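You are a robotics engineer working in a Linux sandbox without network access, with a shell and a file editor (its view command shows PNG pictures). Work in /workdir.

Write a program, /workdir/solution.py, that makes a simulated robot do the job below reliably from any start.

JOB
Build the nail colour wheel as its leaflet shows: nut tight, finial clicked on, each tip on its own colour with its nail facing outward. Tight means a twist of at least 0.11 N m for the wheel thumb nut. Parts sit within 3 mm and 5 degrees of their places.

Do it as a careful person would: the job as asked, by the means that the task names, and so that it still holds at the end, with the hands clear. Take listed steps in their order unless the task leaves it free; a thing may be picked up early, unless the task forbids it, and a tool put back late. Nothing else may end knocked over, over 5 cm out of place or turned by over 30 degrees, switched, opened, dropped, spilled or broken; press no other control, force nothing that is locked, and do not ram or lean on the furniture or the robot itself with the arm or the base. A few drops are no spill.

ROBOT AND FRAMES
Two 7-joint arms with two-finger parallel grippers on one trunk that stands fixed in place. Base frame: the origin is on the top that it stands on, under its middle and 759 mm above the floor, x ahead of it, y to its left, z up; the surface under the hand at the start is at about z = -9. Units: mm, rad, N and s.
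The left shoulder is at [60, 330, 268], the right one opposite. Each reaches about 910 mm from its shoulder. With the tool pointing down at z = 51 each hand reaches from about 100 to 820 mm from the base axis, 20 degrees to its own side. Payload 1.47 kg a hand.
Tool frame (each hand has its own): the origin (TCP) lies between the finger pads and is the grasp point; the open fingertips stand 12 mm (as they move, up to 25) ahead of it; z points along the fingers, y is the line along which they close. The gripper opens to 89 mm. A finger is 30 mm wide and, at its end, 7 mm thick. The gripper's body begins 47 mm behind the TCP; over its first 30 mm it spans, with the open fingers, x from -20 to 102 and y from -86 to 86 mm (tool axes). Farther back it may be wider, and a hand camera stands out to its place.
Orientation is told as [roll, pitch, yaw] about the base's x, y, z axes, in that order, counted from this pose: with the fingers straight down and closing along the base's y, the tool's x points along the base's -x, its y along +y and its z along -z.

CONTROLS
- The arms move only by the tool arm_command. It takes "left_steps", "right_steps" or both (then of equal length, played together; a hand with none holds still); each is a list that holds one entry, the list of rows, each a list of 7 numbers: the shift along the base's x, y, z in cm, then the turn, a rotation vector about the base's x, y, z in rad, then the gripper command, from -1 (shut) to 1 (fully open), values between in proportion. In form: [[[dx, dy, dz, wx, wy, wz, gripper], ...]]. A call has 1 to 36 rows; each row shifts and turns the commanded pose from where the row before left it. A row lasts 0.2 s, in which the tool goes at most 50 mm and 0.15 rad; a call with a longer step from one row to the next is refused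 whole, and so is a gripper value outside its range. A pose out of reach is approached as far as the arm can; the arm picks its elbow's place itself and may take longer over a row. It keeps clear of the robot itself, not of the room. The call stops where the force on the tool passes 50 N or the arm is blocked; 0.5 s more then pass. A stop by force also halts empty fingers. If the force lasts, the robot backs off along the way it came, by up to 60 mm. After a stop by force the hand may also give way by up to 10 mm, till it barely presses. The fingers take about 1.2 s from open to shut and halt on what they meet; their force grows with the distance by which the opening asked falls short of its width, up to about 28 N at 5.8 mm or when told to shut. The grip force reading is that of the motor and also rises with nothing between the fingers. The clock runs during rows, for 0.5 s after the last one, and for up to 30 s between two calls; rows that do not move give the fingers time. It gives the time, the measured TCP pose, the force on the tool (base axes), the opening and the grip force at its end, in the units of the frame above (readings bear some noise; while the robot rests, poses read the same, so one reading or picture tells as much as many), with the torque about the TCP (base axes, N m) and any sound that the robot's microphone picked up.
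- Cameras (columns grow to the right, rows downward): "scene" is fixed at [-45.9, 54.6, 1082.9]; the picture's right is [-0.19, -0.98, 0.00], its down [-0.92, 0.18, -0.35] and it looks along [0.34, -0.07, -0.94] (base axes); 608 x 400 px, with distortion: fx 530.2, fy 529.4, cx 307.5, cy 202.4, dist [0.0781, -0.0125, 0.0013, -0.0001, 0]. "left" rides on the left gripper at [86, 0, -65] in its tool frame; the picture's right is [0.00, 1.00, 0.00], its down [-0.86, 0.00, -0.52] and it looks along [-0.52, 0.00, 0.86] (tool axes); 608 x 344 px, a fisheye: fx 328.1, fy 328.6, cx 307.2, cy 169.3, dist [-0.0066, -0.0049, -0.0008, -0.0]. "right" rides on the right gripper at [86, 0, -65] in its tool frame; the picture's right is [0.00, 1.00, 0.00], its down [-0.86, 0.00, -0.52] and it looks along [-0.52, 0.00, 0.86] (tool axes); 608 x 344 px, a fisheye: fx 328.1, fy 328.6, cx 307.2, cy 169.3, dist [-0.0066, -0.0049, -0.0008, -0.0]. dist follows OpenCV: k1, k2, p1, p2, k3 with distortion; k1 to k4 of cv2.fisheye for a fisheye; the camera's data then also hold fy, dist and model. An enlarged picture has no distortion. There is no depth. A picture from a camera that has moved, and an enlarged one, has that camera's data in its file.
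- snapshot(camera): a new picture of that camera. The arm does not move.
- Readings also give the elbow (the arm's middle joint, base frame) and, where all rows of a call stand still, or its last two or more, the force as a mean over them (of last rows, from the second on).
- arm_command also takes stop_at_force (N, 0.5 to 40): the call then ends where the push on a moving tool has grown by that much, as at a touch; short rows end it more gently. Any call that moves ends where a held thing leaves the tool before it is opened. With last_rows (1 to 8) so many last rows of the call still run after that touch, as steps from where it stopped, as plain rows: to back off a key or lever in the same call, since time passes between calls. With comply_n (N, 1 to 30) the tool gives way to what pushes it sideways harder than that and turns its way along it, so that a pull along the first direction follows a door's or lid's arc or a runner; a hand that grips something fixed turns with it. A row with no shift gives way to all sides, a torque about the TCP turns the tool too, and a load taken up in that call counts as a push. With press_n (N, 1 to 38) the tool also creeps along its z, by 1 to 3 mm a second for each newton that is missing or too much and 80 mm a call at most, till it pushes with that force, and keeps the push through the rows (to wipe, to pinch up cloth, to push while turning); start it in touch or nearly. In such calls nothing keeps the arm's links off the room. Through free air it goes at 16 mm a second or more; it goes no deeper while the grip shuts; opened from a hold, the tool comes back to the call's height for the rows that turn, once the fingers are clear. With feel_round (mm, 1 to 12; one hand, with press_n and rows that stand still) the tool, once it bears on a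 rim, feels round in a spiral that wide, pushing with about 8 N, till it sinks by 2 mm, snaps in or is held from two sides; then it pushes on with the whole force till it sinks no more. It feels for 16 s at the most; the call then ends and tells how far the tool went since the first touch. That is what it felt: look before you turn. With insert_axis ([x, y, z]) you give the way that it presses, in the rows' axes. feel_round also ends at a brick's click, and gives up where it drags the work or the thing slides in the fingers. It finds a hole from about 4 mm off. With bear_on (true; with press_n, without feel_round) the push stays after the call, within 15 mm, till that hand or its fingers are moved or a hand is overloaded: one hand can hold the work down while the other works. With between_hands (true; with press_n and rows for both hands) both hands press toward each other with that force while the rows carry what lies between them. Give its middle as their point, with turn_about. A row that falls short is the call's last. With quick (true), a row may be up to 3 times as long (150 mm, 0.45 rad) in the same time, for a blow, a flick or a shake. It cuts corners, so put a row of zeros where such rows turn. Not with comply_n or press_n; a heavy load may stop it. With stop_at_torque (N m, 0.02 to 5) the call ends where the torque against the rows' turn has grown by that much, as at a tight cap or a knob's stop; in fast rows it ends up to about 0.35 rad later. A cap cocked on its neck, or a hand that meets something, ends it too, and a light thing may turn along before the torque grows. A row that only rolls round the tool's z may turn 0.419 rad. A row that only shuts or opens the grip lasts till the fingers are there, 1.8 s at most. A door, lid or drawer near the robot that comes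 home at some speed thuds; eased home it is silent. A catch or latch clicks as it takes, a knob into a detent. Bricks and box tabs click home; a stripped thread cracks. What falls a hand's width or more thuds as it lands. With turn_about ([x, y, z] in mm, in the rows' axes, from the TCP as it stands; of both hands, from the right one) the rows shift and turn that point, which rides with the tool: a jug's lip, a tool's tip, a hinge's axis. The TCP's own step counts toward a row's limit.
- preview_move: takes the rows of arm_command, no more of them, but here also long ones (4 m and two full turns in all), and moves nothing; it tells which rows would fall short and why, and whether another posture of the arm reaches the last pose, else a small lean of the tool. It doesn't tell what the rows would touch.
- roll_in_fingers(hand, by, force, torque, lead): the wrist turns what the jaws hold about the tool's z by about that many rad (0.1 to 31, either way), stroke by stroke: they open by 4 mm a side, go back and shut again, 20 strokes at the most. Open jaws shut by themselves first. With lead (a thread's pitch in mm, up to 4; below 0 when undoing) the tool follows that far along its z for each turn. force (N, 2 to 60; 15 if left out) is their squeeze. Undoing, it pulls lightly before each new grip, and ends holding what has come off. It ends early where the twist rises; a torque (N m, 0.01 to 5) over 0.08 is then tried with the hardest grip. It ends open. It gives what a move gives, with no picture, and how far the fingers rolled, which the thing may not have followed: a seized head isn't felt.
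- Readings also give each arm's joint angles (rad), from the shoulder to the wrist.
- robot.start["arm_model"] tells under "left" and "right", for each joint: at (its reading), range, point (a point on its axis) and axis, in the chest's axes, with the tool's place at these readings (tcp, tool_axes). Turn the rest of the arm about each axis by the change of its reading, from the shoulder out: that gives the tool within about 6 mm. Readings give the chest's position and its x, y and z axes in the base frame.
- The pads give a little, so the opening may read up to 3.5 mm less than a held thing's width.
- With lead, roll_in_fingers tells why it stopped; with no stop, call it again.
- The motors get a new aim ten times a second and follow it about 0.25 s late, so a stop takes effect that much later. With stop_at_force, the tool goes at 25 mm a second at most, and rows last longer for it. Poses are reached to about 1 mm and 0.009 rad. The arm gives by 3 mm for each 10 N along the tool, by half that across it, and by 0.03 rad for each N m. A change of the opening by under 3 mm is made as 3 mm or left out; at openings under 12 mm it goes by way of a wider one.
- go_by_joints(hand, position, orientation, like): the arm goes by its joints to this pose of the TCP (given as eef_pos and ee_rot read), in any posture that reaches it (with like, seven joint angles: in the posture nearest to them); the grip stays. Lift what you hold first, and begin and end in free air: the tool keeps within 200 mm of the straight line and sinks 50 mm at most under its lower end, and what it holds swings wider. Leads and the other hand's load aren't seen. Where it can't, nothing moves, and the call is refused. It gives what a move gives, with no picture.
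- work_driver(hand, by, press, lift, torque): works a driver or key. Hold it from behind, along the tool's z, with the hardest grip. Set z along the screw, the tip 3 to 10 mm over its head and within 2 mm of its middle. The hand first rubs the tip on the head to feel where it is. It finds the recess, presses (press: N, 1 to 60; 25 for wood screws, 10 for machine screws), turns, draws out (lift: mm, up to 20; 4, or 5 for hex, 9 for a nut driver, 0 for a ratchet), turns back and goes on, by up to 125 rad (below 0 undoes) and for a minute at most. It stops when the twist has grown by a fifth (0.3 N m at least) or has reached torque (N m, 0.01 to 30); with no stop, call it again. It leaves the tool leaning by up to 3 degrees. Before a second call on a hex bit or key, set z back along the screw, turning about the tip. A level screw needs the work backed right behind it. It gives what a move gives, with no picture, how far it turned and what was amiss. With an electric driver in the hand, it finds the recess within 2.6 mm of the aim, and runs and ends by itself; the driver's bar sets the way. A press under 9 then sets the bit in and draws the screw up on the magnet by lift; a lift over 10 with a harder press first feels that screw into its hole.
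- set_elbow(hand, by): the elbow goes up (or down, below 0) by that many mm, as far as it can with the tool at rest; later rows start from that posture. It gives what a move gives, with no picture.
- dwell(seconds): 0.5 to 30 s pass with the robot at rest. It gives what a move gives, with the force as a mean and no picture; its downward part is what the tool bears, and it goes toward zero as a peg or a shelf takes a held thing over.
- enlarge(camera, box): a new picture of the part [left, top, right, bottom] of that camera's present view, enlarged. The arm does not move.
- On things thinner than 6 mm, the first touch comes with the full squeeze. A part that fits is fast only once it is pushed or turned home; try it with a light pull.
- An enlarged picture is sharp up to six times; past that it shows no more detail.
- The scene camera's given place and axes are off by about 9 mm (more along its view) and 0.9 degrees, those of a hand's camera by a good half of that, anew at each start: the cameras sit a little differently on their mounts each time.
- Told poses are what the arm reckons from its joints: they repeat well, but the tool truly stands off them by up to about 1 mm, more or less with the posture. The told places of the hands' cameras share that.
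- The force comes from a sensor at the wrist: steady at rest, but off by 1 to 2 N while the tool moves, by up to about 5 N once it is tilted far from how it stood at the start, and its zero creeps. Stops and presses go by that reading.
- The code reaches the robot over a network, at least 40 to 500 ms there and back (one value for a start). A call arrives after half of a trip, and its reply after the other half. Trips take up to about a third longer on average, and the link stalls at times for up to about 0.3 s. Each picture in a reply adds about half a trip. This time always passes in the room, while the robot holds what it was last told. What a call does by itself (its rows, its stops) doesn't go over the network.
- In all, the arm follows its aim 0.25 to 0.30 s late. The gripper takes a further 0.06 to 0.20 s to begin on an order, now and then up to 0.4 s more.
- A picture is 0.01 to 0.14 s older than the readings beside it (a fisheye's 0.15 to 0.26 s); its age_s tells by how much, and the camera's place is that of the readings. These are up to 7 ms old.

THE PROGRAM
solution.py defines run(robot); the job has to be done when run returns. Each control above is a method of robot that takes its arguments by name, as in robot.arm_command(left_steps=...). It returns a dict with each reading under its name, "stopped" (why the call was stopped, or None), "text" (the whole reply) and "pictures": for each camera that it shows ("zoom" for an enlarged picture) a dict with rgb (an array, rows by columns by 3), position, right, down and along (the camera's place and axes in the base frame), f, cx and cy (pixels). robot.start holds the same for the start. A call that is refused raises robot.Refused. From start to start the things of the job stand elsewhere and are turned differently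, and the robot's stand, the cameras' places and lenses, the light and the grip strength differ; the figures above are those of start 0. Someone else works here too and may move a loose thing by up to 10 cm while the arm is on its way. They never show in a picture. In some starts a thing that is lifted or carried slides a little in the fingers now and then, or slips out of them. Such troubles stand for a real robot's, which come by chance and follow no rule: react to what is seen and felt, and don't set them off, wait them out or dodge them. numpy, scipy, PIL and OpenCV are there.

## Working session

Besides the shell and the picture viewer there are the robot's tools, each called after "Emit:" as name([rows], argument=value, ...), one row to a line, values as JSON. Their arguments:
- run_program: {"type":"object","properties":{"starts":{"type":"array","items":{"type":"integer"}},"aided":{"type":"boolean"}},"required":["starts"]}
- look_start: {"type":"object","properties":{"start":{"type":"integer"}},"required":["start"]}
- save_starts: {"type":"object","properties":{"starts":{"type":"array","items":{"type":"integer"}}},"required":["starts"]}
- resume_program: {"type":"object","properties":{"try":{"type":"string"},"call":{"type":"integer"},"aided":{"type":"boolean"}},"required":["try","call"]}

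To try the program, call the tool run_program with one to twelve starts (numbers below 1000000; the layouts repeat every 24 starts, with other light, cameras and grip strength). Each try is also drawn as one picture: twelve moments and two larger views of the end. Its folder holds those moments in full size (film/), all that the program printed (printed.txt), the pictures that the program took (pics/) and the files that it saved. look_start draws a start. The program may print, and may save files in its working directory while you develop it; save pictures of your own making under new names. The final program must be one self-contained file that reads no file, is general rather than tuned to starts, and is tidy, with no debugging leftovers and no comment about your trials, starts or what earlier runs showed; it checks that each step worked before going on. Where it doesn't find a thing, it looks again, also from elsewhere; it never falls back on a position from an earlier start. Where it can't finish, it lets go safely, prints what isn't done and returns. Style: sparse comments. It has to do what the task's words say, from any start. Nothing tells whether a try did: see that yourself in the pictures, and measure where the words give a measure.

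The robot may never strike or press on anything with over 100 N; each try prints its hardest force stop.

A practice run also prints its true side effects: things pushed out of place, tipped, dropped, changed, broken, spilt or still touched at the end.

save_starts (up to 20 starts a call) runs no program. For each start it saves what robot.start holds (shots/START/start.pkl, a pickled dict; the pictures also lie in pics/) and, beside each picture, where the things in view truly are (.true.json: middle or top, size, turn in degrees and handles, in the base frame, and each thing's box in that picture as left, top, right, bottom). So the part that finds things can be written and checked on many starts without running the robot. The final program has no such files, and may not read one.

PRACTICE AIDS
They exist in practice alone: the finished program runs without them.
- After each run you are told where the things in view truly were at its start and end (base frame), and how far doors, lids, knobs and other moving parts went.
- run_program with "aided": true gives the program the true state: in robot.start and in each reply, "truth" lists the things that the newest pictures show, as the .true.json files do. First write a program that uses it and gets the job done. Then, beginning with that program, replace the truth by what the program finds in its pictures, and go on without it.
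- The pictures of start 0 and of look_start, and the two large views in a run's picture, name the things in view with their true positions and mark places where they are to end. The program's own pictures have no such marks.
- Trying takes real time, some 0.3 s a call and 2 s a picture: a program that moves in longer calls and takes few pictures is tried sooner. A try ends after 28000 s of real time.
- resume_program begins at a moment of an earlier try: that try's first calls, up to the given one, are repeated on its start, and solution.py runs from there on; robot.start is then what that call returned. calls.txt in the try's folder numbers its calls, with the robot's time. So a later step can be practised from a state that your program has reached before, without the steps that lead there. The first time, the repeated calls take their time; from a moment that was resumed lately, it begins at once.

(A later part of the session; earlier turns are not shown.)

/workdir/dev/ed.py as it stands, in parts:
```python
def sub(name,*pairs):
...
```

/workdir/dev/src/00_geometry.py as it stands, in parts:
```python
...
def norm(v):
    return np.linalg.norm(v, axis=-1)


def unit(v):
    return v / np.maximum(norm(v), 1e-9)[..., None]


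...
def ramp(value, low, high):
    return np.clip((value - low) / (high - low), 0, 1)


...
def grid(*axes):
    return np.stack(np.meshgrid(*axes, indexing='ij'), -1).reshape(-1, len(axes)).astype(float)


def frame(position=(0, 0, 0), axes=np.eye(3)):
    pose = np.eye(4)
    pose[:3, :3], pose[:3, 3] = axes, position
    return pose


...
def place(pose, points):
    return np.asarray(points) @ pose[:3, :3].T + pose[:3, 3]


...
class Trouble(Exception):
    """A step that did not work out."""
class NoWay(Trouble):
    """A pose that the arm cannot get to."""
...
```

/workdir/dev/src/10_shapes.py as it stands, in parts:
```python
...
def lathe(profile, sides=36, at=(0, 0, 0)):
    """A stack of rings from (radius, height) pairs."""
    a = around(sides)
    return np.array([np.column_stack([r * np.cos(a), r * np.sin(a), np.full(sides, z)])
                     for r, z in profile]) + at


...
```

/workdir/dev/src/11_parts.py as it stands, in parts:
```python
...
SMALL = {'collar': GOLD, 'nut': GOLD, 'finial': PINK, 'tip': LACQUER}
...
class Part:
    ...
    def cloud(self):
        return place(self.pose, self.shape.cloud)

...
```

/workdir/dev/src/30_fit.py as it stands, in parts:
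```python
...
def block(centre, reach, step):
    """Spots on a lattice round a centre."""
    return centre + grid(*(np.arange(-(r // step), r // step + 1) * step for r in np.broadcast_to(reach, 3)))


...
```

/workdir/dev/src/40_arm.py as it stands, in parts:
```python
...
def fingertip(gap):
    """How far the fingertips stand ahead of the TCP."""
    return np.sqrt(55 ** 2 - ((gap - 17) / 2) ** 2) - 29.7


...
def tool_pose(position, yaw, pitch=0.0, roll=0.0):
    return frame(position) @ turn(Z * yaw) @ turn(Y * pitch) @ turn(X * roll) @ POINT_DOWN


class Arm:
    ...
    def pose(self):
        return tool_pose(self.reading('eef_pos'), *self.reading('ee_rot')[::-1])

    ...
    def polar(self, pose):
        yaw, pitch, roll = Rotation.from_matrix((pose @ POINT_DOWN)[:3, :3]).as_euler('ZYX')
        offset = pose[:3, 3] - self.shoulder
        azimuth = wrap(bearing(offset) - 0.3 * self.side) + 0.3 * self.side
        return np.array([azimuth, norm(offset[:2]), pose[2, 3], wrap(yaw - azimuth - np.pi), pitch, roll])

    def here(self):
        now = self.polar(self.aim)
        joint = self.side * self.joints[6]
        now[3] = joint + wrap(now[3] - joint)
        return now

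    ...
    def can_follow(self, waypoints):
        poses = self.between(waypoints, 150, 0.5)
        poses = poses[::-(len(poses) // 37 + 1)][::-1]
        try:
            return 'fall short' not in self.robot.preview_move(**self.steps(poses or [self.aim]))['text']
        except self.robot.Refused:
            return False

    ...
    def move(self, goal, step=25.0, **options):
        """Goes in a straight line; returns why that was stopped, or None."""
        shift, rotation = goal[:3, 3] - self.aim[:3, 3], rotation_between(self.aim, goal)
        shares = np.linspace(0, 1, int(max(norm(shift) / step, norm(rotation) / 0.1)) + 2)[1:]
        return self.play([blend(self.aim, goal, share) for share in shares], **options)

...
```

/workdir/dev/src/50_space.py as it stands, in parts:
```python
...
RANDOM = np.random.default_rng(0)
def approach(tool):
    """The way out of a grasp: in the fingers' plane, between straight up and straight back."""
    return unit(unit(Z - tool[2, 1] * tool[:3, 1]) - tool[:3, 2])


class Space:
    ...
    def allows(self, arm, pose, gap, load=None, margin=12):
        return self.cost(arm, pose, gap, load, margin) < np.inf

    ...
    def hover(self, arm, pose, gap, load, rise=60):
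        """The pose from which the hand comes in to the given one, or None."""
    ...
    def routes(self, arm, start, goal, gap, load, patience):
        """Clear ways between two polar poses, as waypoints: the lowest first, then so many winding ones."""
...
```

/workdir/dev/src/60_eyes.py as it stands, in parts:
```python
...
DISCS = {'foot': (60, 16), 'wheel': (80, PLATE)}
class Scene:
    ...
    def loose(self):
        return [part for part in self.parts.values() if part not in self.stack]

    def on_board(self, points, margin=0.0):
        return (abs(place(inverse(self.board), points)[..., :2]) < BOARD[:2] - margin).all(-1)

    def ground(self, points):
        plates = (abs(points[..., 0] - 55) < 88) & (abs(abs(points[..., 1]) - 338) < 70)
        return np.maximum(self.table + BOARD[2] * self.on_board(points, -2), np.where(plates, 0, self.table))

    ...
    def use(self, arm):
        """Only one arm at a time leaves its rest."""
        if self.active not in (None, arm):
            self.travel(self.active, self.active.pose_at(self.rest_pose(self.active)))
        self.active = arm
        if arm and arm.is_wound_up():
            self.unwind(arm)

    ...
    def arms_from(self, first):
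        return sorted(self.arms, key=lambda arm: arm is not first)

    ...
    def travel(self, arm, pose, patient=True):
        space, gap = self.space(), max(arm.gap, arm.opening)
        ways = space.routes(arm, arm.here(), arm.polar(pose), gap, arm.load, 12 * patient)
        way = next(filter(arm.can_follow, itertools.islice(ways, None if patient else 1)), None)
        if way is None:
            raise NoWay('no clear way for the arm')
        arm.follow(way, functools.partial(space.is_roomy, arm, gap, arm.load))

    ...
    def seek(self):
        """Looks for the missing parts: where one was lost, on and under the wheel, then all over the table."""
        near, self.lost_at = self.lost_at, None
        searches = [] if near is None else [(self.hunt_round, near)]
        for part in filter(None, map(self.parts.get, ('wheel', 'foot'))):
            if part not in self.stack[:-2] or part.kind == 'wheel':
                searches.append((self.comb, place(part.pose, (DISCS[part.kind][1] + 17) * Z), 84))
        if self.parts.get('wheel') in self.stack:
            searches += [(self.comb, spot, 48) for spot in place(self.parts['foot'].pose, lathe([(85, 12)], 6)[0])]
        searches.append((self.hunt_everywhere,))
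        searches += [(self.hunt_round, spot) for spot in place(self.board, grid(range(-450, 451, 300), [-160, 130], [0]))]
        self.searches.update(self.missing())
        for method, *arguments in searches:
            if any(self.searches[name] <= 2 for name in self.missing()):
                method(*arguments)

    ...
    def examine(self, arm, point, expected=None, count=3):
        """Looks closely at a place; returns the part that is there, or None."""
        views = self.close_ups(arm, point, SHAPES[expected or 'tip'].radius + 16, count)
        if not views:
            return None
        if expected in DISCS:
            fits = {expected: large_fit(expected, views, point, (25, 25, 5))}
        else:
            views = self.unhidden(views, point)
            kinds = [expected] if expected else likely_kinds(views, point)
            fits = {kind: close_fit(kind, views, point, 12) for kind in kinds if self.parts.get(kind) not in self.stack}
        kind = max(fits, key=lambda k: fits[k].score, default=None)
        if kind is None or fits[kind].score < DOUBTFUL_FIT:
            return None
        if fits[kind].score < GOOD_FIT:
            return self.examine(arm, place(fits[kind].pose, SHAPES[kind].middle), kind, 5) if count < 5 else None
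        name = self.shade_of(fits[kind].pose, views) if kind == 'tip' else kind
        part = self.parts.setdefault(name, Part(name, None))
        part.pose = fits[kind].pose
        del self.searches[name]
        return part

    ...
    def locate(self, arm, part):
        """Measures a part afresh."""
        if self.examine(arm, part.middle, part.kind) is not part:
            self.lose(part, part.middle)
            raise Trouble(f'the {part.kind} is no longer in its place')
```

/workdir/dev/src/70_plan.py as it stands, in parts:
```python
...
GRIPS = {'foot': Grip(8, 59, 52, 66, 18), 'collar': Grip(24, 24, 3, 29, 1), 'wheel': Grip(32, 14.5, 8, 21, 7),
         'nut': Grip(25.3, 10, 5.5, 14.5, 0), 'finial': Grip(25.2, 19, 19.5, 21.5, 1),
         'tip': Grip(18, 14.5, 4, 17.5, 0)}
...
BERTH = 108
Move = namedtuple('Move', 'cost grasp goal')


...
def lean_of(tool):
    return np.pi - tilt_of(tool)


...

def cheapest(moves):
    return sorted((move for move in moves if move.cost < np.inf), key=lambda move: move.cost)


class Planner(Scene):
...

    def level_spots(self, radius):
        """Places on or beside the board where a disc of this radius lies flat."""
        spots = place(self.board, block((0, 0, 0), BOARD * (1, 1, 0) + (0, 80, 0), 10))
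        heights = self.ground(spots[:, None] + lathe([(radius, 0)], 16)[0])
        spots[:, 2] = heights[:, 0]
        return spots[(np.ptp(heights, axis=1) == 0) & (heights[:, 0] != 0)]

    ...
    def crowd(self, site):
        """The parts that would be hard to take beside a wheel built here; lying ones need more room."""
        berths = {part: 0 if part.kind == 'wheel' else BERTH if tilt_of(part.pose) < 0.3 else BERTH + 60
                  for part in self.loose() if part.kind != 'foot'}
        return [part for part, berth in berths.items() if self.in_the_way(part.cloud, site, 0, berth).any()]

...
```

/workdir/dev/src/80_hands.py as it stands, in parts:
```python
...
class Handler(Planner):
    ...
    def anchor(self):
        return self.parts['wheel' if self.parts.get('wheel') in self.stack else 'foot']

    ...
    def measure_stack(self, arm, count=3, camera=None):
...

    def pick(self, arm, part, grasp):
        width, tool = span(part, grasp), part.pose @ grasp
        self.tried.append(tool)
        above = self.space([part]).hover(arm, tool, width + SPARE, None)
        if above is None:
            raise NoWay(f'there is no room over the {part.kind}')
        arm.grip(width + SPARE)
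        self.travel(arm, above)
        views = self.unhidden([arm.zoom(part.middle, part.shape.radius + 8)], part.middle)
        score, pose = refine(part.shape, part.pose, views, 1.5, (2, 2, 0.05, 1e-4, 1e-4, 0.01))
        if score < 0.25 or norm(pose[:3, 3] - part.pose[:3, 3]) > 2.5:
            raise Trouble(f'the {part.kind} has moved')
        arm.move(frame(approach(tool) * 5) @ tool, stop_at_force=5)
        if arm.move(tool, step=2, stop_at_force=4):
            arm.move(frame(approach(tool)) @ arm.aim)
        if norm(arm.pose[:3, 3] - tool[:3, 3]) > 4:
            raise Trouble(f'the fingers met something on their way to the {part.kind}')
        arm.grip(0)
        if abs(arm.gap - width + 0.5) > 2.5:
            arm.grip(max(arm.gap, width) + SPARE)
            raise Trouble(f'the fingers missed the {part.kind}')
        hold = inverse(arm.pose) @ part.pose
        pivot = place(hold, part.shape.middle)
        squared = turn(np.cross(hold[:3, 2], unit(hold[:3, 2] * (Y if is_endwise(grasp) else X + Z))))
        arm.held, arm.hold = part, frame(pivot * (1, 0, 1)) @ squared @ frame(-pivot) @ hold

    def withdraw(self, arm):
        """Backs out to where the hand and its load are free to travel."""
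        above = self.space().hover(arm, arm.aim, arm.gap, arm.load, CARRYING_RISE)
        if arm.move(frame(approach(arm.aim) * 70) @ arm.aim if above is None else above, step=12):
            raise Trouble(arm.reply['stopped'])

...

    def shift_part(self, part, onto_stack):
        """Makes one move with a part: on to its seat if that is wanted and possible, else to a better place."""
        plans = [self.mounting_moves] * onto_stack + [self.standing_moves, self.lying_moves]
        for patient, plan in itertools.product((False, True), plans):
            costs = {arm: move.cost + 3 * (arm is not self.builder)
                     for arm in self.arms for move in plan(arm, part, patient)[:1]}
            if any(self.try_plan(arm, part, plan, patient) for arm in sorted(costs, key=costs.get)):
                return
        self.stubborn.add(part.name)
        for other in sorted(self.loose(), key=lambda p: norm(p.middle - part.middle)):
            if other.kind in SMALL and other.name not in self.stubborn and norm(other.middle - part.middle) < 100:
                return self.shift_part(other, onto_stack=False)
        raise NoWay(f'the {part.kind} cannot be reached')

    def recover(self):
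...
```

```bash
cd /workdir && cat dev/src/90_job.py dev/trace.py dev/mock.py dev/onwheel.py dev/t_drop.py dev/ed.py dev/show.sh
```

```text
# ---------------------------------------------------------------- the job

NUT_TORQUE = 0.16
# How far a tip may be turned from facing outward when it is put on, and at the last check.
NEAT_TURN, FAIR_TURN = 0.045, 0.062


class Job(Handler):
    def __init__(self, robot):
        super().__init__(robot)
        self.failures = (Trouble, robot.Refused)
        self.allowed_turn = NEAT_TURN

    def persist(self, step, *arguments, tries=20):
        """Repeats a step until it reports that it is done."""
        for _ in range(tries):
            try:
                if self.lost_at is not None:
                    self.seek()
                if step(*arguments):
                    return True
            except Gone:
                break
            except self.failures as trouble:
                print(f'Trying again: {trouble}')
                self.regroup(isinstance(trouble, NoWay))
        return False

    def regroup(self, unwind):
        for _ in range(3):
            with contextlib.suppress(*self.failures):
                self.recover()
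                if unwind and self.active:
                    self.unwind(self.active)
                return

    def find(self, name):
        if name not in self.parts:
            self.seek()
        if name not in self.parts:
            raise Gone(f'the {name} is not to be seen')
        return self.parts[name]

    def make_room(self):
        """Moves one part away from the building site; True once none is left there."""
        for part in self.crowd(self.site):
            if not self.stack or part.name not in ('wheel', *self.stubborn):
                self.shift_part(part, onto_stack=False)
                return False
        return True

    def stand_foot(self):
        """Sees that the foot stands level where an arm can work all round it."""
        foot = self.find('foot')
        self.locate(self.handiest(foot.middle), foot)
        self.choose_site()
        if norm(self.site - foot.pose[:3, 3]) < 1:
            self.stack = [foot]
            return True
        if not any(self.make_room() for _ in LEAFLET_ORDER):
            raise Trouble('the way for the foot is not free')
        goals = [(frame(self.site) @ turn(Z * bearing(foot.pose[:3, 0])), 0)]
        for arm in self.arms_from(self.builder):
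            for move in self.moves(arm, foot, side_grasps(foot, (0, -15, 15, -30, 30)), 12, lambda grasp: goals)[:12]:
                if self.is_workable(arm, foot, move):
                    self.pick(arm, foot, move.grasp)
                    self.haul_foot(arm, move.goal)
                    return False
        raise NoWay('the foot cannot be reached')

    def haul_foot(self, arm, goal):
        """The foot is heavy, so it is carried just clear of the board."""
        foot, end = arm.held, frame(6 * Z) @ goal @ arm.grasp
        start = frame((*arm.aim[:2, 3], end[2, 3] + 60 * tilt_of(foot.pose)), end[:3, :3])
        if arm.move(start, step=4) or arm.move(end, step=10):
            self.release(arm)
        else:
            self.set_down(arm, goal)

    def is_seated(self, part):
        offset = inverse(self.seat(part)) @ part.pose
        if part.kind != 'tip':
            return norm(offset[:2, 3]) < 3 and -3 < offset[2, 3] < SEATS[part.kind][2] + 3 and tilt_of(offset) < 0.15
        on_wheel = inverse(self.parts['wheel'].pose) @ part.pose
        facing = wrap(bearing(on_wheel[:3, 0]) - bearing(on_wheel[:3, 3]))
        return (abs(norm(on_wheel[:2, 3]) - PEG_RING) < 2 and abs(offset[1, 3]) < 15 and abs(offset[2, 3]) < 2
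                and np.hypot(tilt_of(offset), facing) < self.allowed_turn)

    def add(self, name):
        """Takes a part one step nearer to its seat; True once it is there for good."""
        if not self.stack and not self.stand_foot():
            return False
        part = self.find(name)
        if part in self.stack:
            return True
        if not self.is_seated(part):
            if name == 'wheel' and not self.make_room():
                return False
            self.shift_part(part, onto_stack=True)
            if not self.is_seated(part):
                return False
        if name == 'nut':
            self.tighten(self.builder)
        if name == 'finial':
            self.click(self.builder)
        if name != 'wheel':
            part.pose = self.seat(part)
        self.stack.append(part)
        return True

    def come_down_on_post(self, arm, part, height, opening):
        """Brings the fingertips to this height over the seat of a part on the post."""
        self.use(arm)
        spot = place(self.seat(part), (height + fingertip(opening)) * Z)
        tool = arm.pose_at([*arm.polar(frame(spot))[:3], 0, 0, 0])
        arm.grip(opening)
        self.travel(arm, frame(45 * Z) @ tool)
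        if arm.move(tool, stop_at_force=5):
            raise Trouble(f'the fingers met something on their way to the {part.kind}')

    def height_over_seat(self, arm, part):
        self.locate(arm, part)
        return part.pose[2, 3] - self.seat(part)[2, 3]

    def tighten(self, arm):
        nut = self.parts['nut']
        self.come_down_on_post(arm, nut, nut.pose[2, 3] - self.seat(nut)[2, 3] + 4, 38)
        tight = any('rose to the torque' in arm.control('roll_in_fingers', by=31, lead=1.0, torque=NUT_TORQUE)
                    for _ in range(6))
        self.withdraw(arm)
        if self.height_over_seat(arm, nut) > 1.5 or not tight:
            raise Trouble('the nut is not tight')

    def click(self, arm):
        finial = self.parts['finial']
        self.come_down_on_post(arm, finial, finial.pose[2, 3] - self.seat(finial)[2, 3] + 35, 0)
        heard = False
        for force in (20, 30, 38):
            if not heard:
                arm.play([arm.aim] * 8, press_n=force)
                heard = 'snap' in arm.reply['text'] or 'click' in arm.reply['text']
        self.withdraw(arm)
        if self.height_over_seat(arm, finial) > (2.5 if heard else 1.0):
            raise Trouble('the finial has not clicked on')

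    def recheck(self, name):
        """Looks at a tip once more, and mends what the later work has disturbed."""
        self.stack = [part for part in self.stack if part.name != name]
        self.attempt(lambda: self.locate(self.builder, self.find(name)))
        self.persist(self.add, name)

    def attempt(self, step, *arguments):
        """Runs a step that has no result until it gets through."""
        self.persist(lambda: step(*arguments) is None, tries=3)

    def take_stock(self):
        self.go_to_rest()
        views = self.sweep()
        self.survey(views)
        self.attempt(self.hunt_everywhere, views)

    def build(self):
        self.take_stock()
        self.attempt(self.seek)
        if all(self.persist(self.add, name) or name in SHADES for name in LEAFLET_ORDER):
            self.allowed_turn = FAIR_TURN
            self.attempt(self.measure_stack, self.builder)
            for name in SHADES:
                self.recheck(name)

    def stand_clear(self):
        if self.leaflet is None:
            return
        self.regroup(unwind=False)
        with contextlib.suppress(*self.failures):
            self.use(None)


def run(robot):
    job = Job(robot)
    try:
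        job.build()
    except job.failures as trouble:
        print(f'Stopped: {trouble}')
    finally:
        job.stand_clear()
    undone = [name for name in LEAFLET_ORDER if job.parts.get(name) not in job.stack]
    print(f'Not in place: {", ".join(undone)}' if undone else 'The colour wheel is built.')
import pickle, time, traceback, os, json
np.set_printoptions(precision=1, suppress=True, linewidth=250)
S = dict(job=None, depth=0, n=0, truth=[], fits=[], t0=time.time(), views=[])
def log(*a):
    j = S['job']; t = max(x.reply['time'] for x in j.arms) if j else 0
    with open('out.txt', 'a') as f: print(f"{S['n']:4d} {t:6.0f}", ' ' * S['depth'] + ' '.join(str(round(float(x), 2)) if isinstance(x, (float, np.floating)) else str(x) for x in a), file=f)
def brief(x):
    if isinstance(x, Part): return f'{x.name}{x.middle}t{np.degrees(tilt_of(x.pose)):.0f}'
    if isinstance(x, Arm): return x.name[0]
    if isinstance(x, (str, bool, int)): return str(x)
    if isinstance(x, np.ndarray) and x.shape == (3,): return str(x.round())
    return ''
def pack(v): return (cv2.imencode('.jpg', v.rgb[:, :, ::-1], [1, 97, cv2.IMWRITE_JPEG_SAMPLING_FACTOR, cv2.IMWRITE_JPEG_SAMPLING_FACTOR_444])[1], cv2.imencode('.png', v.open)[1], v.told, v.f, v.centre, v.camera.error.copy(), v.camera.gain)
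def state(j):
    return dict(parts={k: p.pose for k, p in j.parts.items()}, stack=[p.name for p in j.stack], table=j.table, board=j.board, leaflet=j.leaflet and j.leaflet.pose, clutter=j.clutter, site=j.site,
                builder=j.builder and j.arms.index(j.builder), active=j.active and j.arms.index(j.active), measured=[(j.arms.index(a), p.name) for a, p in j.measured],
                arms=[(a.camera.error, a.camera.gain, a.aim, a.opening, a.held and a.held.name, a.hold, {k: v for k, v in a.reply.items() if k != 'pictures'}) for a in j.arms])
def restore(j, s, replies=False):
    j.parts = {k: Part(k, p) for k, p in s['parts'].items()}; j.stack = [j.parts[k] for k in s['stack']]
    j.table, j.board, j.leaflet, j.clutter, j.site = s['table'], s['board'], Part('leaflet', s['leaflet']), s['clutter'], s['site']
    j.builder, j.active = (None if s[k] is None else j.arms[s[k]] for k in ('builder', 'active'))
    j.measured = {(j.arms[a], j.parts[p]) for a, p in s['measured']}
    for a, (e, g, aim, o, h, hold, r) in zip(j.arms, s['arms']):
        a.camera.error, a.camera.gain, a.aim, a.opening, a.held, a.hold = e, g, aim, o, h and j.parts[h], hold
        if replies: a.reply = r
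def hook(cls, name, after=None, before=True, keep=False):
    f = getattr(cls, name)
    def g(self, *a, **k):
        head = name + ' ' + ' '.join(filter(None, map(brief, a)))
        if before: log(head)
        if keep: pickle.dump(state(self), open(f"state_{S['n']}.pkl", 'wb'))
        S['depth'] += 1; n = len(S['fits']); r = 'raised'; old = state(self)
        try:
            r = f(self, *a, **k); return r
        except Exception as e:
            if not getattr(e, 'seen', 0): e.seen = 1; log('!!', type(e).__name__, e, 'in', [x.name for x in traceback.extract_tb(e.__traceback__)][1:], self.active and (self.active.here().round(2).tolist(), self.active.reading('joint angles')))
            raise
        finally:
            S['depth'] -= 1
            if after:
                try: log(head if not before else ' >', *after(self, r, S['fits'][n:], old, *a))
                except Exception as e: log('log error', name, repr(e))
    setattr(cls, name, g)
_refine = refine
def refine(shape, pose, views, *a, **k):
    r = _refine(shape, pose, views, *a, **k); S['fits'].append((r.score, r.pose, next(n for n in SHAPES if SHAPES[n] is shape), views, pose))
    if len(S['fits']) > 80: S['fits'][-80] = S['fits'][-80][:3]
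    return r
def save(tag, f):
    with open('fits.pkl', 'ab') as o: pickle.dump((S['n'], tag, f[2], f[0], f[1], f[4], [pack(v) for v in f[3]], S['truth']), o)
def terr(pose, kind):
    m = place(pose, SHAPES[kind].middle); T = [t for t in S['truth'] if 'centre' in t and norm(m - t['centre']) < 12]
    if not T: return ''
    return f"err{m - T[0]['centre']}" + (f" yaw{np.degrees(wrap(bearing(pose[:3, 0]) + np.pi / 2 - np.radians(T[0]['yaw']))):.1f}" if kind == 'tip' and T[0]['tilt'] < 20 else '') + f" T{T[0]['tilt']}"
def a_examine(j, r, F, old, *a):
    if F: f = max(F[-30:], key=lambda f: f[0]); f = [g for g in F if g[2] == f[2]][-1]; save('examine', f)
    return ('->', brief(r), f[0] if F else '', terr(r.pose, r.kind) if isinstance(r, Part) else '')
def a_hold(j, r, F, old, arm):
    if not F: return ('gap', arm.gap)
    f = max(F, key=lambda f: f[0]); save('hold', f[:4] + (F[0][4],)); h = old['arms'][j.arms.index(arm)][5]; c = GRIPS[arm.held.kind].height * Z
    return (F[0][0], f[0], 'd', place(f[1], c) - place(h, c), np.degrees(rotation_between(h, f[1])), 'gap', arm.gap, terr(arm.pose @ f[1], arm.held.kind))
def a_stack(j, r, F, old, views, *a):
    save('stack', F[-1]); p = old['parts'][j.anchor().name]
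    return (len(views), r, F[-1][0], (F[-1][1] - p)[:3, 3], np.degrees(rotation_between(p, F[-1][1])), 'tilt', np.degrees(tilt_of(F[-1][1])), *((j.active.camera.error - old['arms'][old['active']][0]) * (1, 1, 1, 1e3, 1e3, 1e3),) * (len(views) > 3))
def a_aim(j, r, F, old, arm, *a):
    if F and F[-1][2] == 'post': save('post', F[-1])
    S['goal'] = None if isinstance(r, str) else (r @ inverse(arm.hold))[:3, 3]
    return ('post', F[-1][0], (F[-1][1] - F[-1][4])[:3, 3]) if F and F[-1][2] == 'post' else ()
def a_seated(j, r, F, old, p):
    o = inverse(j.seat(p)) @ p.pose
    return (r, o[:3, 3], np.degrees(rotation_between(np.eye(4), o)) if p.kind == 'tip' else np.degrees(tilt_of(o))) if norm(o[:3, 3]) < 40 else (r,)
def a_pick(j, r, F, old, arm, p, g):
    if F: save('pick', F[-1])
    return (F[-1][0] if F else '', (F[-1][1] - F[-1][4])[:3, 3] if F else '', 'polar', arm.here().round(2).tolist(), 'bite', bite(p, g), 'gap', arm.gap, 'q', arm.reading('joint angles'))
for n in ('survey', 'seek', 'hunt', 'comb', 'tighten', 'click', 'recover', 'put_aside', 'unwind', 'haul_foot', 'measure_stack'): hook(Job, n)
hook(Job, 'add', keep=True); hook(Job, 'stand_foot', keep=True); hook(Job, 'shift_part', keep=True)
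hook(Job, 'examine', a_examine, False); hook(Job, 'check_hold', a_hold, False); hook(Job, 'fit_stack', a_stack, False); hook(Job, 'aim_at_seat', a_aim, False)
hook(Job, 'is_seated', a_seated, False); hook(Job, 'pick', a_pick, False)
hook(Job, 'choose_site', lambda j, *a: (brief(j.builder), j.site, 'table', j.table, 'clutter', len(j.clutter)), False)
hook(Job, 'is_workable', lambda j, r, F, o, arm, p, m, *a: (r, m.cost), False)
hook(Job, 'mount', lambda j, *a: (S.update(goal=None) or '', 'q', j.active.reading('joint angles')), False)
_set_down = Job.set_down
def set_down(j, arm, goal):
    S['goal'] = (goal @ inverse(arm.hold))[:3, 3]; log('set_down', goal[:3, 3], arm.here().round(2).tolist())
    try: _set_down(j, arm, goal)
    finally: S['goal'] = None
Job.set_down = set_down
_init = Job.__init__
def init(j, robot): _init(j, robot); S['job'] = j
Job.__init__ = init
class Spy:
    def __init__(self, r): self.r = r; self.start = r.start; self.Refused = r.Refused
    def __getattr__(self, name):
        def call(**k):
            S['n'] += 1
            r = getattr(self.r, name)(**k)
            if r.get('truth') and name == 'enlarge': S['truth'] = r['truth']
            h = k.get('hand') or ('left' if 'left_steps' in k else 'right')
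            if name not in ('enlarge', 'preview_move', 'snapshot'):
                extra = [l for l in r['text'].split('\n') if l and not l.startswith(('left_', 'right_', 'chest', 'time', 'truth'))]
                if r.get('stopped') or name != 'arm_command' or 'press_n' in k or 'heard' in r['text'] or (S.get('goal') is not None and 'stop_at_force' in k):
                    log('*', name[:4], *[f'{a[:5]}={b}' for a, b in k.items() if a in ('stop_at_force', 'press_n', 'feel_round')], np.array(r[h + '_eef_pos']) - (0 if S.get('goal') is None else S['goal']), 'F', np.array(r[h + '_wrist_force']), ' | '.join(extra)[:260])
            return r
        return call
_run = run
def run(robot):
    try: _run(Spy(robot))
    except Exception: log(traceback.format_exc()); raise
    finally: log('real', time.time() - S['t0']); pickle.dump(state(S['job']), open('state_end.pkl', 'wb'))
"""planner test without physics or pictures: mock.py START[:OTHER] (OTHER = robot stand of another start)"""
exec(open('/workdir/dev/off.py').read())
ALL=bool(os.environ.get('ALL'))
START=pickle.load(open('/workdir/shots/0/start.pkl','rb'))
def canon(W): return W['board'] if place(inverse(W['board']),W['leaflet'][:3,3])[1]>0 else W['board']@turn(Z*np.pi)
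def world(a):
    a=a.split(':');W=pickle.load(open(f'/workdir/dev/worlds/{a[0]}.pkl','rb'))
    if len(a)>1:
        M=canon(world(a[1]))@inverse(canon(W));M[2,3]=0
        W=dict(parts={k:M@p for k,p in W['parts'].items()},table=W['table'],board=M@W['board'],leaflet=M@W['leaflet'],clutter=place(M,W['clutter']))
    return W
class R:
    Refused=KeyError;start=START
    def __init__(s): s.r={k:v for k,v in START.items() if k!='pictures'};s.r.update(stopped=None,text='rose to the torque snap');s.t=0
    def put(s,h,p):
        s.r[h+'_eef_pos']=p[:3,3];s.r[h+'_ee_rot']=Rotation.from_matrix((p@POINT_DOWN)[:3,:3]).as_euler('ZYX')[::-1]
        a=J.arms[h=='right'];s.r[h+'_joint angles']=[0]*6+[a.side*a.polar(p)[3]]
    def arm_command(s,**k):
        h='left' if 'left_steps' in k else 'right';p=tool_pose(s.r[h+'_eef_pos'],*s.r[h+'_ee_rot'][::-1])
        for r in k[h+'_steps'][0]:
            assert norm(np.array(r[:3]))<=5 and norm(np.array(r[3:6]))<=.15 and abs(r[6])<=1,r
            p=frame(p[:3,3]+10*np.array(r[:3]),(turn(r[3:6])@p)[:3,:3]);s.t+=.2
        s.put(h,p);g=(r[6]+1)/2*89
        if g<1 and s.r[h+'_finger_gap']>1: g=0 if not s.w else s.w
        s.r[h+'_finger_gap']=g;s.t+=.8;return dict(s.r)
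    def preview_move(s,**k): return s.r
    def enlarge(s,**k): return dict(pictures=dict(zoom=START['pictures']['left']))
    def roll_in_fingers(s,**k): J.parts['nut'].pose=J.seat(J.parts['nut']);return dict(s.r)
    def go_by_joints(s,**k): return dict(s.r)
    set_elbow=go_by_joints
refine=lambda shape,pose,*a,**k:Fit(.6,pose);wheel_misfit=lambda *a:0
class M(Job):
    def take_stock(j):
        j.parts={k:Part(k,p) for k,p in W['parts'].items()};j.table,j.board,j.clutter=W['table'],W['board'],W['clutter'];j.leaflet=Part('leaflet',W['leaflet'])
        for a in j.arms: rb.put(a.name,a.pose_at(j.rest_pose(a)));a.reply=dict(rb.r);a.aim=a.pose
    def seek(j,*a): pass
    def examine(j,arm,point,kind=None,count=3):
        p=min(j.parts.values(),key=lambda p:norm(p.middle-point));n=len(j.look(arm,point,40,3))
        if n<3: O.append(f'views{n}')
        return p
    def pick(j,arm,part,g):
        rb.w=span(part,g);t=part.pose@g;c=j.space([part]).clearance(t,rb.w+SPARE)
        j.note=f"{part.kind[:3]}{np.degrees(tilt_of(part.pose)):.0f}{'' if arm is j.builder else '*'}(r{arm.polar(frame(part.middle))[1]:.0f} l{np.degrees(lean_of(t)):.0f} b{bite(part,g):.1f} c{c:.0f}{'E'*int(is_endwise(g))})";j.odd=ALL or c<4 or bite(part,g)<3.5 or is_endwise(g);j.n+=1
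        Job.pick(j,arm,part,g)
    def set_down(j,arm,goal):
        p=arm.held;l=lean_of(goal@inverse(arm.hold));Job.set_down(j,arm,goal);rb.w=0
        p.pose=levelled(p.shape,goal) if tilt_of(goal)<.4 else goal;d=(p.cloud[:,2]-j.ground(p.cloud)).min();p.pose=frame(-d*Z)@p.pose
        if j.odd or tilt_of(goal)>.5 or p.kind=='wheel': O.append(j.note+f">{np.degrees(tilt_of(goal)):.0f}/l{np.degrees(l):.0f}"+(f'/drop{d:.0f}' if d>1 else ''))
    def mount(j,arm,goal):
        p=arm.held;j.mc.append(j.space().clearance(goal@inverse(arm.hold),rb.w+SPARE));Job.mount(j,arm,goal);rb.w=0;p.pose=goal
        if j.odd: O.append(j.note)
if __name__=='__main__':
  for a in sys.argv[1:]:
    W=world(a);rb=R();rb.w=0;J=M(rb);J.mc=[];J.n=0;O=[];t0=time.time();_p=print;print=lambda *x:O.append('['+x[0][14:]+']') if '['+x[0][14:]+']' not in O else 0
    try: J.build();J.stand_clear()
    except Trouble as e: O.append(str(e))
    except Exception as e:
        import traceback;O.append(repr(e)+str([(x.name,x.lineno) for x in traceback.extract_tb(e.__traceback__)][-4:]))
    print=_p;print(a,f'{len(J.stack)}/{len(J.parts)} n{J.n}',f'{time.time()-t0:.0f}s/{rb.t:.0f}',f'mc{min(J.mc,default=0):.0f}',*O,flush=True)
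"""onwheel.py on|under N: can the planner retrieve a fallen tip?"""
exec(open('/workdir/dev/mock.py').read().split("if __name__")[0])
mode=sys.argv[1];rng=np.random.default_rng(1);res=[]
for it in range(int(os.environ.get('N',30))):
    W=world(['39','33','27'][it%3]);rb=R();rb.w=0;J=M(rb);J.mc=[];J.n=0;O=[];J.take_stock();J.choose_site();k=5+rng.integers(10)
    J.parts['foot'].pose=frame(J.site);J.stack=[J.parts['foot']]
    for n in LEAFLET_ORDER[1:k]: p=J.parts[n];p.pose=J.seat(p)@turn(Z*rng.uniform(0,6)*(n=='wheel'));J.stack.append(p)
    for p in J.crowd(J.site):
        if p.name!=LEAFLET_ORDER[k]: del J.parts[p.name]
    part=J.parts[LEAFLET_ORDER[k]];w=J.parts['wheel'].pose
    while 1:
        r=np.sqrt(rng.uniform(*((20**2,80**2) if mode=='on' else (65**2,115**2))));z=14 if mode=='on' else -37
        part.pose=w@turn(Z*rng.uniform(0,7))@frame((r,0,z))@turn(Z*rng.uniform(0,7))@turn(Y*1.59)@turn(Z*rng.uniform(0,7))@frame(-12*Z)
        c=place(inverse(w),part.cloud);rr=norm(c[:,:2]);obs=place(inverse(w),J.space([part]).cloud);obs=obs[(obs[:,2]>7)&(obs[:,2]<24)]
        if (rr.min()>16 and cKDTree(obs[:,:2]).query(c[:,:2])[0].min()>1.5) if mode=='on' else rr.min()>60: break
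    if mode!='on': part.pose[2,3]-=(part.cloud[:,2]-J.ground(part.cloud)).min()
    J.measured={(a,J.parts['wheel']) for a in J.arms};J.note='';t0=time.time()
    try: J.shift_part(part,True);ok=J.note
    except Trouble as e: ok='FAIL'
    res.append(f'r{r:.0f}k{k-5} {ok[ok.find(" ")+1:-1] if ok!="FAIL" else ok}')
print(mode,'; '.join(sorted(res,key=lambda s:int(s[1:s.index('k')]))))
def run(robot):
    import glob
    st=[pickle.load(open(f,'rb')) for f in glob.glob('/workdir/runs/024_start*/state_*.pkl')]
    s=min(st,key=lambda s:min(abs(a[6]['time']-robot.start['time'])/50+norm(np.subtract(a[6]['left_eef_pos'],robot.start['left_eef_pos']))+norm(np.subtract(a[6]['right_eef_pos'],robot.start['right_eef_pos'])) for a in s['arms']))
    robot.start['pictures']={h:robot.snapshot(camera=h)['pictures'][h] for h in('left','right')}
    j=Job(Spy(robot));restore(j,s);arm=j.builder;rng=np.random.default_rng(int(robot.start['time']));w=j.parts['wheel']
    for a in j.arms: a.aim=a.pose
    for part in [p for p in j.loose() if tilt_of(p.pose)<.3 and 230<arm.distance(p.middle)<680][:6]:
        try:
            j.locate(arm,part);m=next(m for m in j.mounting_moves(arm,part,False)+j.standing_moves(arm,part,False) if j.is_workable(arm,part,m))
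            j.pick(arm,part,m.grasp);j.withdraw(arm)
            a=rng.uniform(0,6.3);p=w.pose[:3,3]+rng.uniform(35,105)*np.array([np.cos(a),np.sin(a),0])+115*Z
            j.travel(arm,arm.pose_at([*arm.polar(frame(p))[:3],0,0,0]));arm.held=None;del j.parts[part.name];arm.grip(OPEN);robot.dwell(seconds=2)
            V=j.look(arm,w.middle,120,4);T=robot.snapshot(camera=arm.name)['truth']
            with open('drops.pkl','ab') as o: pickle.dump((part.name,state(j),[pack(v) for v in V],T),o)
            print(part.name,norm((p-w.middle)[:2]).round(),[(norm((t['centre']-w.middle)[:2]).round().item(),round(t['centre'][2]-w.pose[2,3]-5),t['tilt']) for t in T if 'tip' in t['name'] and t['tilt']>5 and norm(t['centre']-w.middle)<170])
        except (Trouble,StopIteration) as e: print(e);j.regroup(False)
def sub(name,*pairs):
    import glob
    p=glob.glob(f'/workdir/dev/src/{name}*.py')[0] if name[0].isdigit() else name;s=open(p).read()
    for pr in pairs:
        if len(pr)==2: assert s.count(pr[0])==1,(s.count(pr[0]),pr[0]);s=s.replace(*pr)
        else:
            a=s.index(pr[0]);b=s.index(pr[1],a+1) if pr[1] else len(s);s=s[:a]+pr[2]+s[b:]
    open(p,'w').write(s)
#!/bin/bash
# show.sh RUNDIR FROM TO [grep pattern]: compact log
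awk -v a=$2 -v b=$3 '$1>=a && $1<=b' /workdir/runs/$1/out.txt | grep -v "\* set_ \|is_workable.*True\|is_seated.*False$" | grep -E "${4:-.}" | sed -E 's/\[ */[/g; s/ *\]/]/g; s/  */ /g; s/(right|left) joints allow[^]]*\] ?\|? ?//; s/stopped in row [0-9]+ \((right|left) hand\): //; s/the force on the tool changed.*/TOUCH/; s/the (right|left) tool went since the first touch:/went/; s/\.([] ])/\1/g; s/arm_ //' | cut -c1-${W:-230}
```

```bash
cd /workdir && nproc && free -g | head -2 && cat dev/par.sh && PYTHONPATH=dev python3 - <<'E'
from ed import sub
sub('60',("""        for part in filter(None, map(self.parts.get, ('wheel', 'foot'))):
            if part not in self.stack[:-2] or part.kind == 'wheel':
                searches.append((self.comb, place(part.pose, (DISCS[part.kind][1] + 17) * Z), 84))
        if self.parts.get('wheel') in self.stack:
""","""        for part in filter(None, map(self.parts.get, ['wheel'] if self.is_mounted('wheel') else DISCS)):
            searches.append((self.comb, place(part.pose, (DISCS[part.kind][1] + 17) * Z), 84))
        if self.is_mounted('wheel'):
"""),
("""    def on_board(self""","""    def is_mounted(self, name):
        return self.parts.get(name) in self.stack

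    def on_board(self"""),
("for kind in kinds if self.parts.get(kind) not in self.stack}","for kind in kinds if not self.is_mounted(kind)}"))
sub('90',("if job.parts.get(name) not in job.stack]","if not job.is_mounted(name)]"))
sub('70',("""def cheapest(moves):""","""def pushing_pose(spot, yaw, pitch, roll):
    \"\"\"The pose that has the lowest edge of the shut fingers at a spot.\"\"\"
    ends = place(tool_pose((0, 0, 0), yaw, pitch, roll), grid([-15, 15], [-7.5, 7.5], [fingertip(0)]))
    return tool_pose(spot - ends[ends[:, 2] < ends[:, 2].min() + 0.1].mean(0), yaw, pitch, roll)


def cheapest(moves):"""),
("""Move = namedtuple('Move', 'cost grasp goal')
""","""PUSHING_LEANS = ((0, 0), (0.5, 0), (1.0, 0), (-0.5, 0), (0, 0.45), (0, -0.45))
Move = namedtuple('Move', 'cost grasp goal')
"""),
("""    def level_spots(self""","""    def pushes(self, arm, part, space):
        \"\"\"Poses of the shut fingers in a part's place, each with a shift that may give the part more room.\"\"\"
        grip, level = GRIPS[part.kind], part.cloud[:, 2].min()
        body = place(part.pose, (grip.low + grip.high) / 2 * Z)
        tools = [(pushing_pose(aside + (*body[:2], level + 2), yaw, *lean), norm(aside) / 5)
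                 for yaw in around(16) for lean in PUSHING_LEANS for aside in block(0, (7, 7, 0), 7)]
        tools = cheapest(Move(cost + space.cost(arm, tool, 0) / 2 + lean_of(tool), tool, None) for tool, cost in tools)
        for shift in lathe([(20, 0), (35, 0), (60, 0)], 16).reshape(-1, 3):
            cramped = ramp(space.tree.query(body + shift + 35 * Z)[0], 40, 10)
            blocked = space.tree.query(np.linspace(body, body + shift, 8))[0].min() < 6
            falls = space.ground(body + shift) < level - 12
            for cost, tool, _ in tools:
                yield Move(cost + 5 * cramped + 4 * blocked + 6 * falls + RANDOM.random(), tool, shift)

    def strokes(self, arm, part):
        \"\"\"Clear ways to push a part: the poses over the start, at the start and at the end, and the part's shift.\"\"\"
        space, crowded = self.space([part]), self.space()
        for _, tool, shift in cheapest(self.pushes(arm, part, space)):
            poses = [frame(shift - back * unit(shift)) @ tool for back in range(15, 150, 5)]
            poses = list(itertools.takewhile(lambda pose: space.allows(arm, pose, 0, None, 1.5), poses))
            for start in poses[int(norm(shift) / 5):]:
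                above = crowded.hover(arm, start, 0, None) if crowded.allows(arm, start, 0, None, 2) else None
                if above is not None:
                    yield above, start, poses[0], shift
                    break

    def level_spots(self"""))
sub('80',("self.parts['wheel' if self.parts.get('wheel') in self.stack else 'foot']","self.parts['wheel' if self.is_mounted('wheel') else 'foot']"),
("""        arm.move(frame(approach(tool) * 5) @ tool, stop_at_force=5)
        if arm.move(tool, step=2, stop_at_force=4):
            arm.move(frame(approach(tool)) @ arm.aim)
        if norm(arm.pose[:3, 3] - tool[:3, 3]) > 4:
            raise Trouble(f'the fingers met something on their way to the {part.kind}')
""","""        self.reach_in(arm, part, tool)
"""),
("""    def pick(self""","""    def reach_in(self, arm, part, tool):
        arm.move(frame(approach(tool) * 5) @ tool, stop_at_force=5)
        if arm.move(tool, step=2, stop_at_force=4):
            arm.move(frame(approach(tool)) @ arm.aim)
        if norm(arm.pose[:3, 3] - tool[:3, 3]) > 4:
            raise Trouble(f'the fingers met something on their way to the {part.kind}')

    def pick(self"""),
("""    def shift_part(self""","""    def nudge(self, arm, part):
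        \"\"\"Pushes a part out of a place where it cannot be grasped; False if this arm has no way to.\"\"\"
        self.locate(arm, part)
        for above, start, end, shift in itertools.islice(self.strokes(arm, part), 20):
            self.use(arm)
            coming = next(self.space().routes(arm, arm.here(), arm.polar(above), 0, None, 1), None)
            if coming and arm.can_follow([*coming, arm.polar(start), arm.polar(end)]):
                arm.grip(0)
                self.travel(arm, above)
                self.reach_in(arm, part, start)
                start, end = arm.aim, frame((*end[:2, 3], arm.aim[2, 3]), end[:3, :3])
                arm.move(end, step=3, stop_at_force=5)
                part.pose = frame(shift + (arm.pose - end)[:3, 3]) @ part.pose
                arm.move(start, step=5, stop_at_force=8)
                self.withdraw(arm)
                self.locate(arm, part)
                return True
        return False

    def shift_part(self"""),
("""        plans = [self.mounting_moves] * onto_stack""","""        if self.is_mounted('wheel') and norm(part.middle - self.anchor().middle) < 125:
            self.measure_stack(self.builder)
        plans = [self.mounting_moves] * onto_stack"""),
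("""        raise NoWay(f'the {part.kind} cannot be reached')
""","""        if part.kind not in SMALL or not any(self.nudge(arm, part) for arm in self.arms_from(self.builder)):
            raise NoWay(f'the {part.kind} cannot be reached')
"""))
sub('/workdir/dev/onwheel.py',("    try: J.shift_part(part,True);ok=J.note\n","""    p0=part.middle
    try: J.shift_part(part,True);ok=J.note or f' push{norm(part.middle-p0):.0f}>r{norm((place(part.pose,12*Z)-w[:3,3])[:2]):.0f} l{np.degrees(lean_of(J.active.aim)):.0f}{"*"*(J.active is not J.builder)} {time.time()-t0:.0f}s)'
"""),("    for p in J.crowd(J.site):","    for p in [p for p in J.loose() if norm(p.middle-J.site)<230]:"))
E
cat dev/off.py | head -20; (N=24 timeout 550 python3 dev/onwheel.py on & N=24 timeout 550 python3 dev/onwheel.py under; wait)
```

```text
2
               total        used        free      shared  buff/cache   available
Mem:               3           0           3           0           0           3
#!/bin/bash
# par.sh script starts... : runs on two cores
export OMP_NUM_THREADS=1; s=$1; shift; a=("$@"); n=$(( (${#a[@]}+1)/2 ))
python3 $s ${a[@]:0:n} > /tmp/o1 2>&1 & python3 $s ${a[@]:n} > /tmp/o2 2>&1; wait; cat /tmp/o1 /tmp/o2 | sed 's/np.float[0-9]*//g'
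"""offline helpers: exec the sources, load views of a run"""
import glob,json,os,pickle,sys,time
for _f in sorted(glob.glob('/workdir/dev/src/*.py')): exec(compile(open(_f).read(),_f,'exec'))
if 'SHOULDER' not in globals(): SHOULDER=np.array([60,330,268.])
cv2.setNumThreads(1)
np.set_printoptions(precision=2,suppress=True,linewidth=170)
def pic(f):
    d=json.load(open(f.replace('.png','.json'))); d['rgb']=cv2.imread(f)[:,:,::-1].copy(); return d
def rundir(s,pat='01[56]'): return glob.glob(f'/workdir/runs/{pat}_start{s}')[-1]
def truth(r):
    t=json.load(open(r+'/truth.json')); return max(t,key=lambda L:sum('wheel' in x['name'] or 'shade' in x['name'] for x in L))
def old_survey(s):
    r=rundir(s);C=[Camera(),Camera()]
    V=[View(pic(f),C[i//14]) for i,f in enumerate(sorted(glob.glob(r+'/pics/*zoom.png')))]
    c=f'/tmp/cal{s}.pkl'
    if os.path.exists(c):
        P,E=pickle.load(open(c,'rb'))
        for k,e in zip(C,E): k.error,k.gain=e
    else:
        P=calibrate_on_scene(V,C);pickle.dump((P,[(k.error,k.gain) for k in C]),open(c,'wb'))
under r78k5 push60>r114 l0 3s; r78k4 push60>r118 l0 2s; r81k6 push60>r117 l31 2s; r82k5 push20>r91 l0 2s; r82k3 push60>r121 l0 3s; r84k8 push60>r121 l0 2s; r88k7 push60>r122 l0 2s; r90k4 push60>r122 l0 2s; r91k0 push60>r122 l0 2s; r93k5 push60>r129 l0 2s; r94k3 push35>r117 l31 2s; r95k5 l12 b4.1 c7E; r95k4 l31 b3.8 c12; r97k3 l1 b6.0 c4E; r100k5 push60>r119 l0 2s; r100k9 push60>r143 l0 2s; r105k4 l61 b6.6 c12; r106k4 l1 b7.0 c12; r106k5 l39 b3.7 c12; r107k8 l8 b2.2 c5; r110k8 l1 b7.0 c13; r112k7 l31 b6.3 c3; r112k8 FAIL; r114k4 l61 b6.5 c12
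on r28k4 FAIL; r28k4 FAIL; r30k9 FAIL; r31k9 FAIL; r35k9 FAIL; r36k5 l54 b4.0 c3; r38k3 push20>r52 l0 2s; r39k7 FAIL; r40k8 push20>r47 l0 9s; r44k1 l15 b2.4 c2; r45k0 l12 b3.9 c2E; r45k0 l1 b6.9 c3E; r45k9 l1 b6.0 c2E; r48k5 l30 b4.3 c3; r52k9 l12 b4.8 c3E; r60k1 l1 b6.9 c2E; r63k3 push20>r78 l0 2s; r66k3 l12 b6.0 c5E; r72k4 push20>r52 l0 2s; r77k8 l48 b4.5 c4; r78k4 l40 b7.8 c2; r79k8 l53 b7.9 c4; r80k5 l12 b5.7 c4E; r80k3 l65 b6.0 c3
```

```bash
cd /workdir && PYTHONPATH=dev python3 - <<'E'
from ed import sub
sub('/workdir/dev/onwheel.py',("k=5+rng.integers(10)","k=5+int(os.environ.get('K',rng.integers(10)))"),("(20**2,80**2)","(20**2,int(os.environ.get('RMAX',80))**2)"),
(""" l{np.degrees(lean_of(J.active.aim)):.0f}""",""),
("res.append(f'r{r:.0f}k{k-5} ","res.append(f'r{r:.0f}k{k-5}a{ang:.0f} "),
("    p0=part.middle\n","    p0=part.middle;ang=np.degrees(np.arccos(part.pose[:2,2]@unit((place(part.pose,12*Z)-w[:3,3])[:2])))\n"))
E
export OMP_NUM_THREADS=1; (K=0 RMAX=48 N=30 timeout 550 python3 dev/onwheel.py on & K=9 RMAX=70 N=30 timeout 550 python3 dev/onwheel.py on; wait)
```

```text
on r28k0a126 l1 b6.9 c2E; r28k0a93 l12 b5.9 c3E; r30k0a116 l1 b6.9 c3E; r31k0a17 l46 b4.3 c2; r32k0a72 push20>r43 3s; r34k0a105 l1 b6.9 c3E; r34k0a111 l1 b6.9 c3E; r37k0a118 l1 b6.9 c3E; r37k0a114 l1 b6.9 c3E; r37k0a72 l62 b2.9 c2; r38k0a40 l1 b6.0 c3E; r39k0a23 l54 b4.0 c3; r39k0a107 l1 b6.0 c3E; r40k0a16 l1 b7.0 c2; r40k0a69 l57 b4.6 c3E; r40k0a140 push20>r53 2s; r41k0a52 l1 b6.9 c3E; r41k0a125 l1 b6.9 c3E; r41k0a17 l48 b2.5 c5; r42k0a111 l1 b6.9 c3E; r42k0a113 l12 b5.9 c6E; r43k0a8 l54 b4.0 c2; r44k0a38 l1 b7.0 c2; r44k0a15 l18 b4.2 c2; r44k0a7 l61 b4.3 c2; r45k0a109 l55 b2.4 c2; r46k0a124 l30 b4.3 c3; r46k0a9 push20>r50 2s; r47k0a50 l1 b6.9 c3E; r48k0a20 l1 b7.0 c2
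on r29k9a116 FAIL; r30k9a89 FAIL; r30k9a81 FAIL; r32k9a100 FAIL; r33k9a58 FAIL; r33k9a115 FAIL; r33k9a127 FAIL; r35k9a28 FAIL; r36k9a126 FAIL; r36k9a107 FAIL; r38k9a78 FAIL; r38k9a139 FAIL; r39k9a103 FAIL; r40k9a116 push20>r53 3s; r40k9a12 FAIL; r40k9a110 FAIL; r41k9a106 FAIL; r41k9a65 FAIL; r42k9a17 FAIL; r42k9a105 FAIL; r43k9a144 FAIL; r44k9a88 FAIL; r44k9a39 l1 b7.0 c3E; r44k9a146 FAIL; r46k9a121 FAIL; r46k9a14 l12 b3.9 c2E; r48k9a27 l1 b6.0 c4E; r50k9a128 FAIL; r54k9a23 l1 b6.0 c4E; r66k9a9 l23 b5.9 c5E
```

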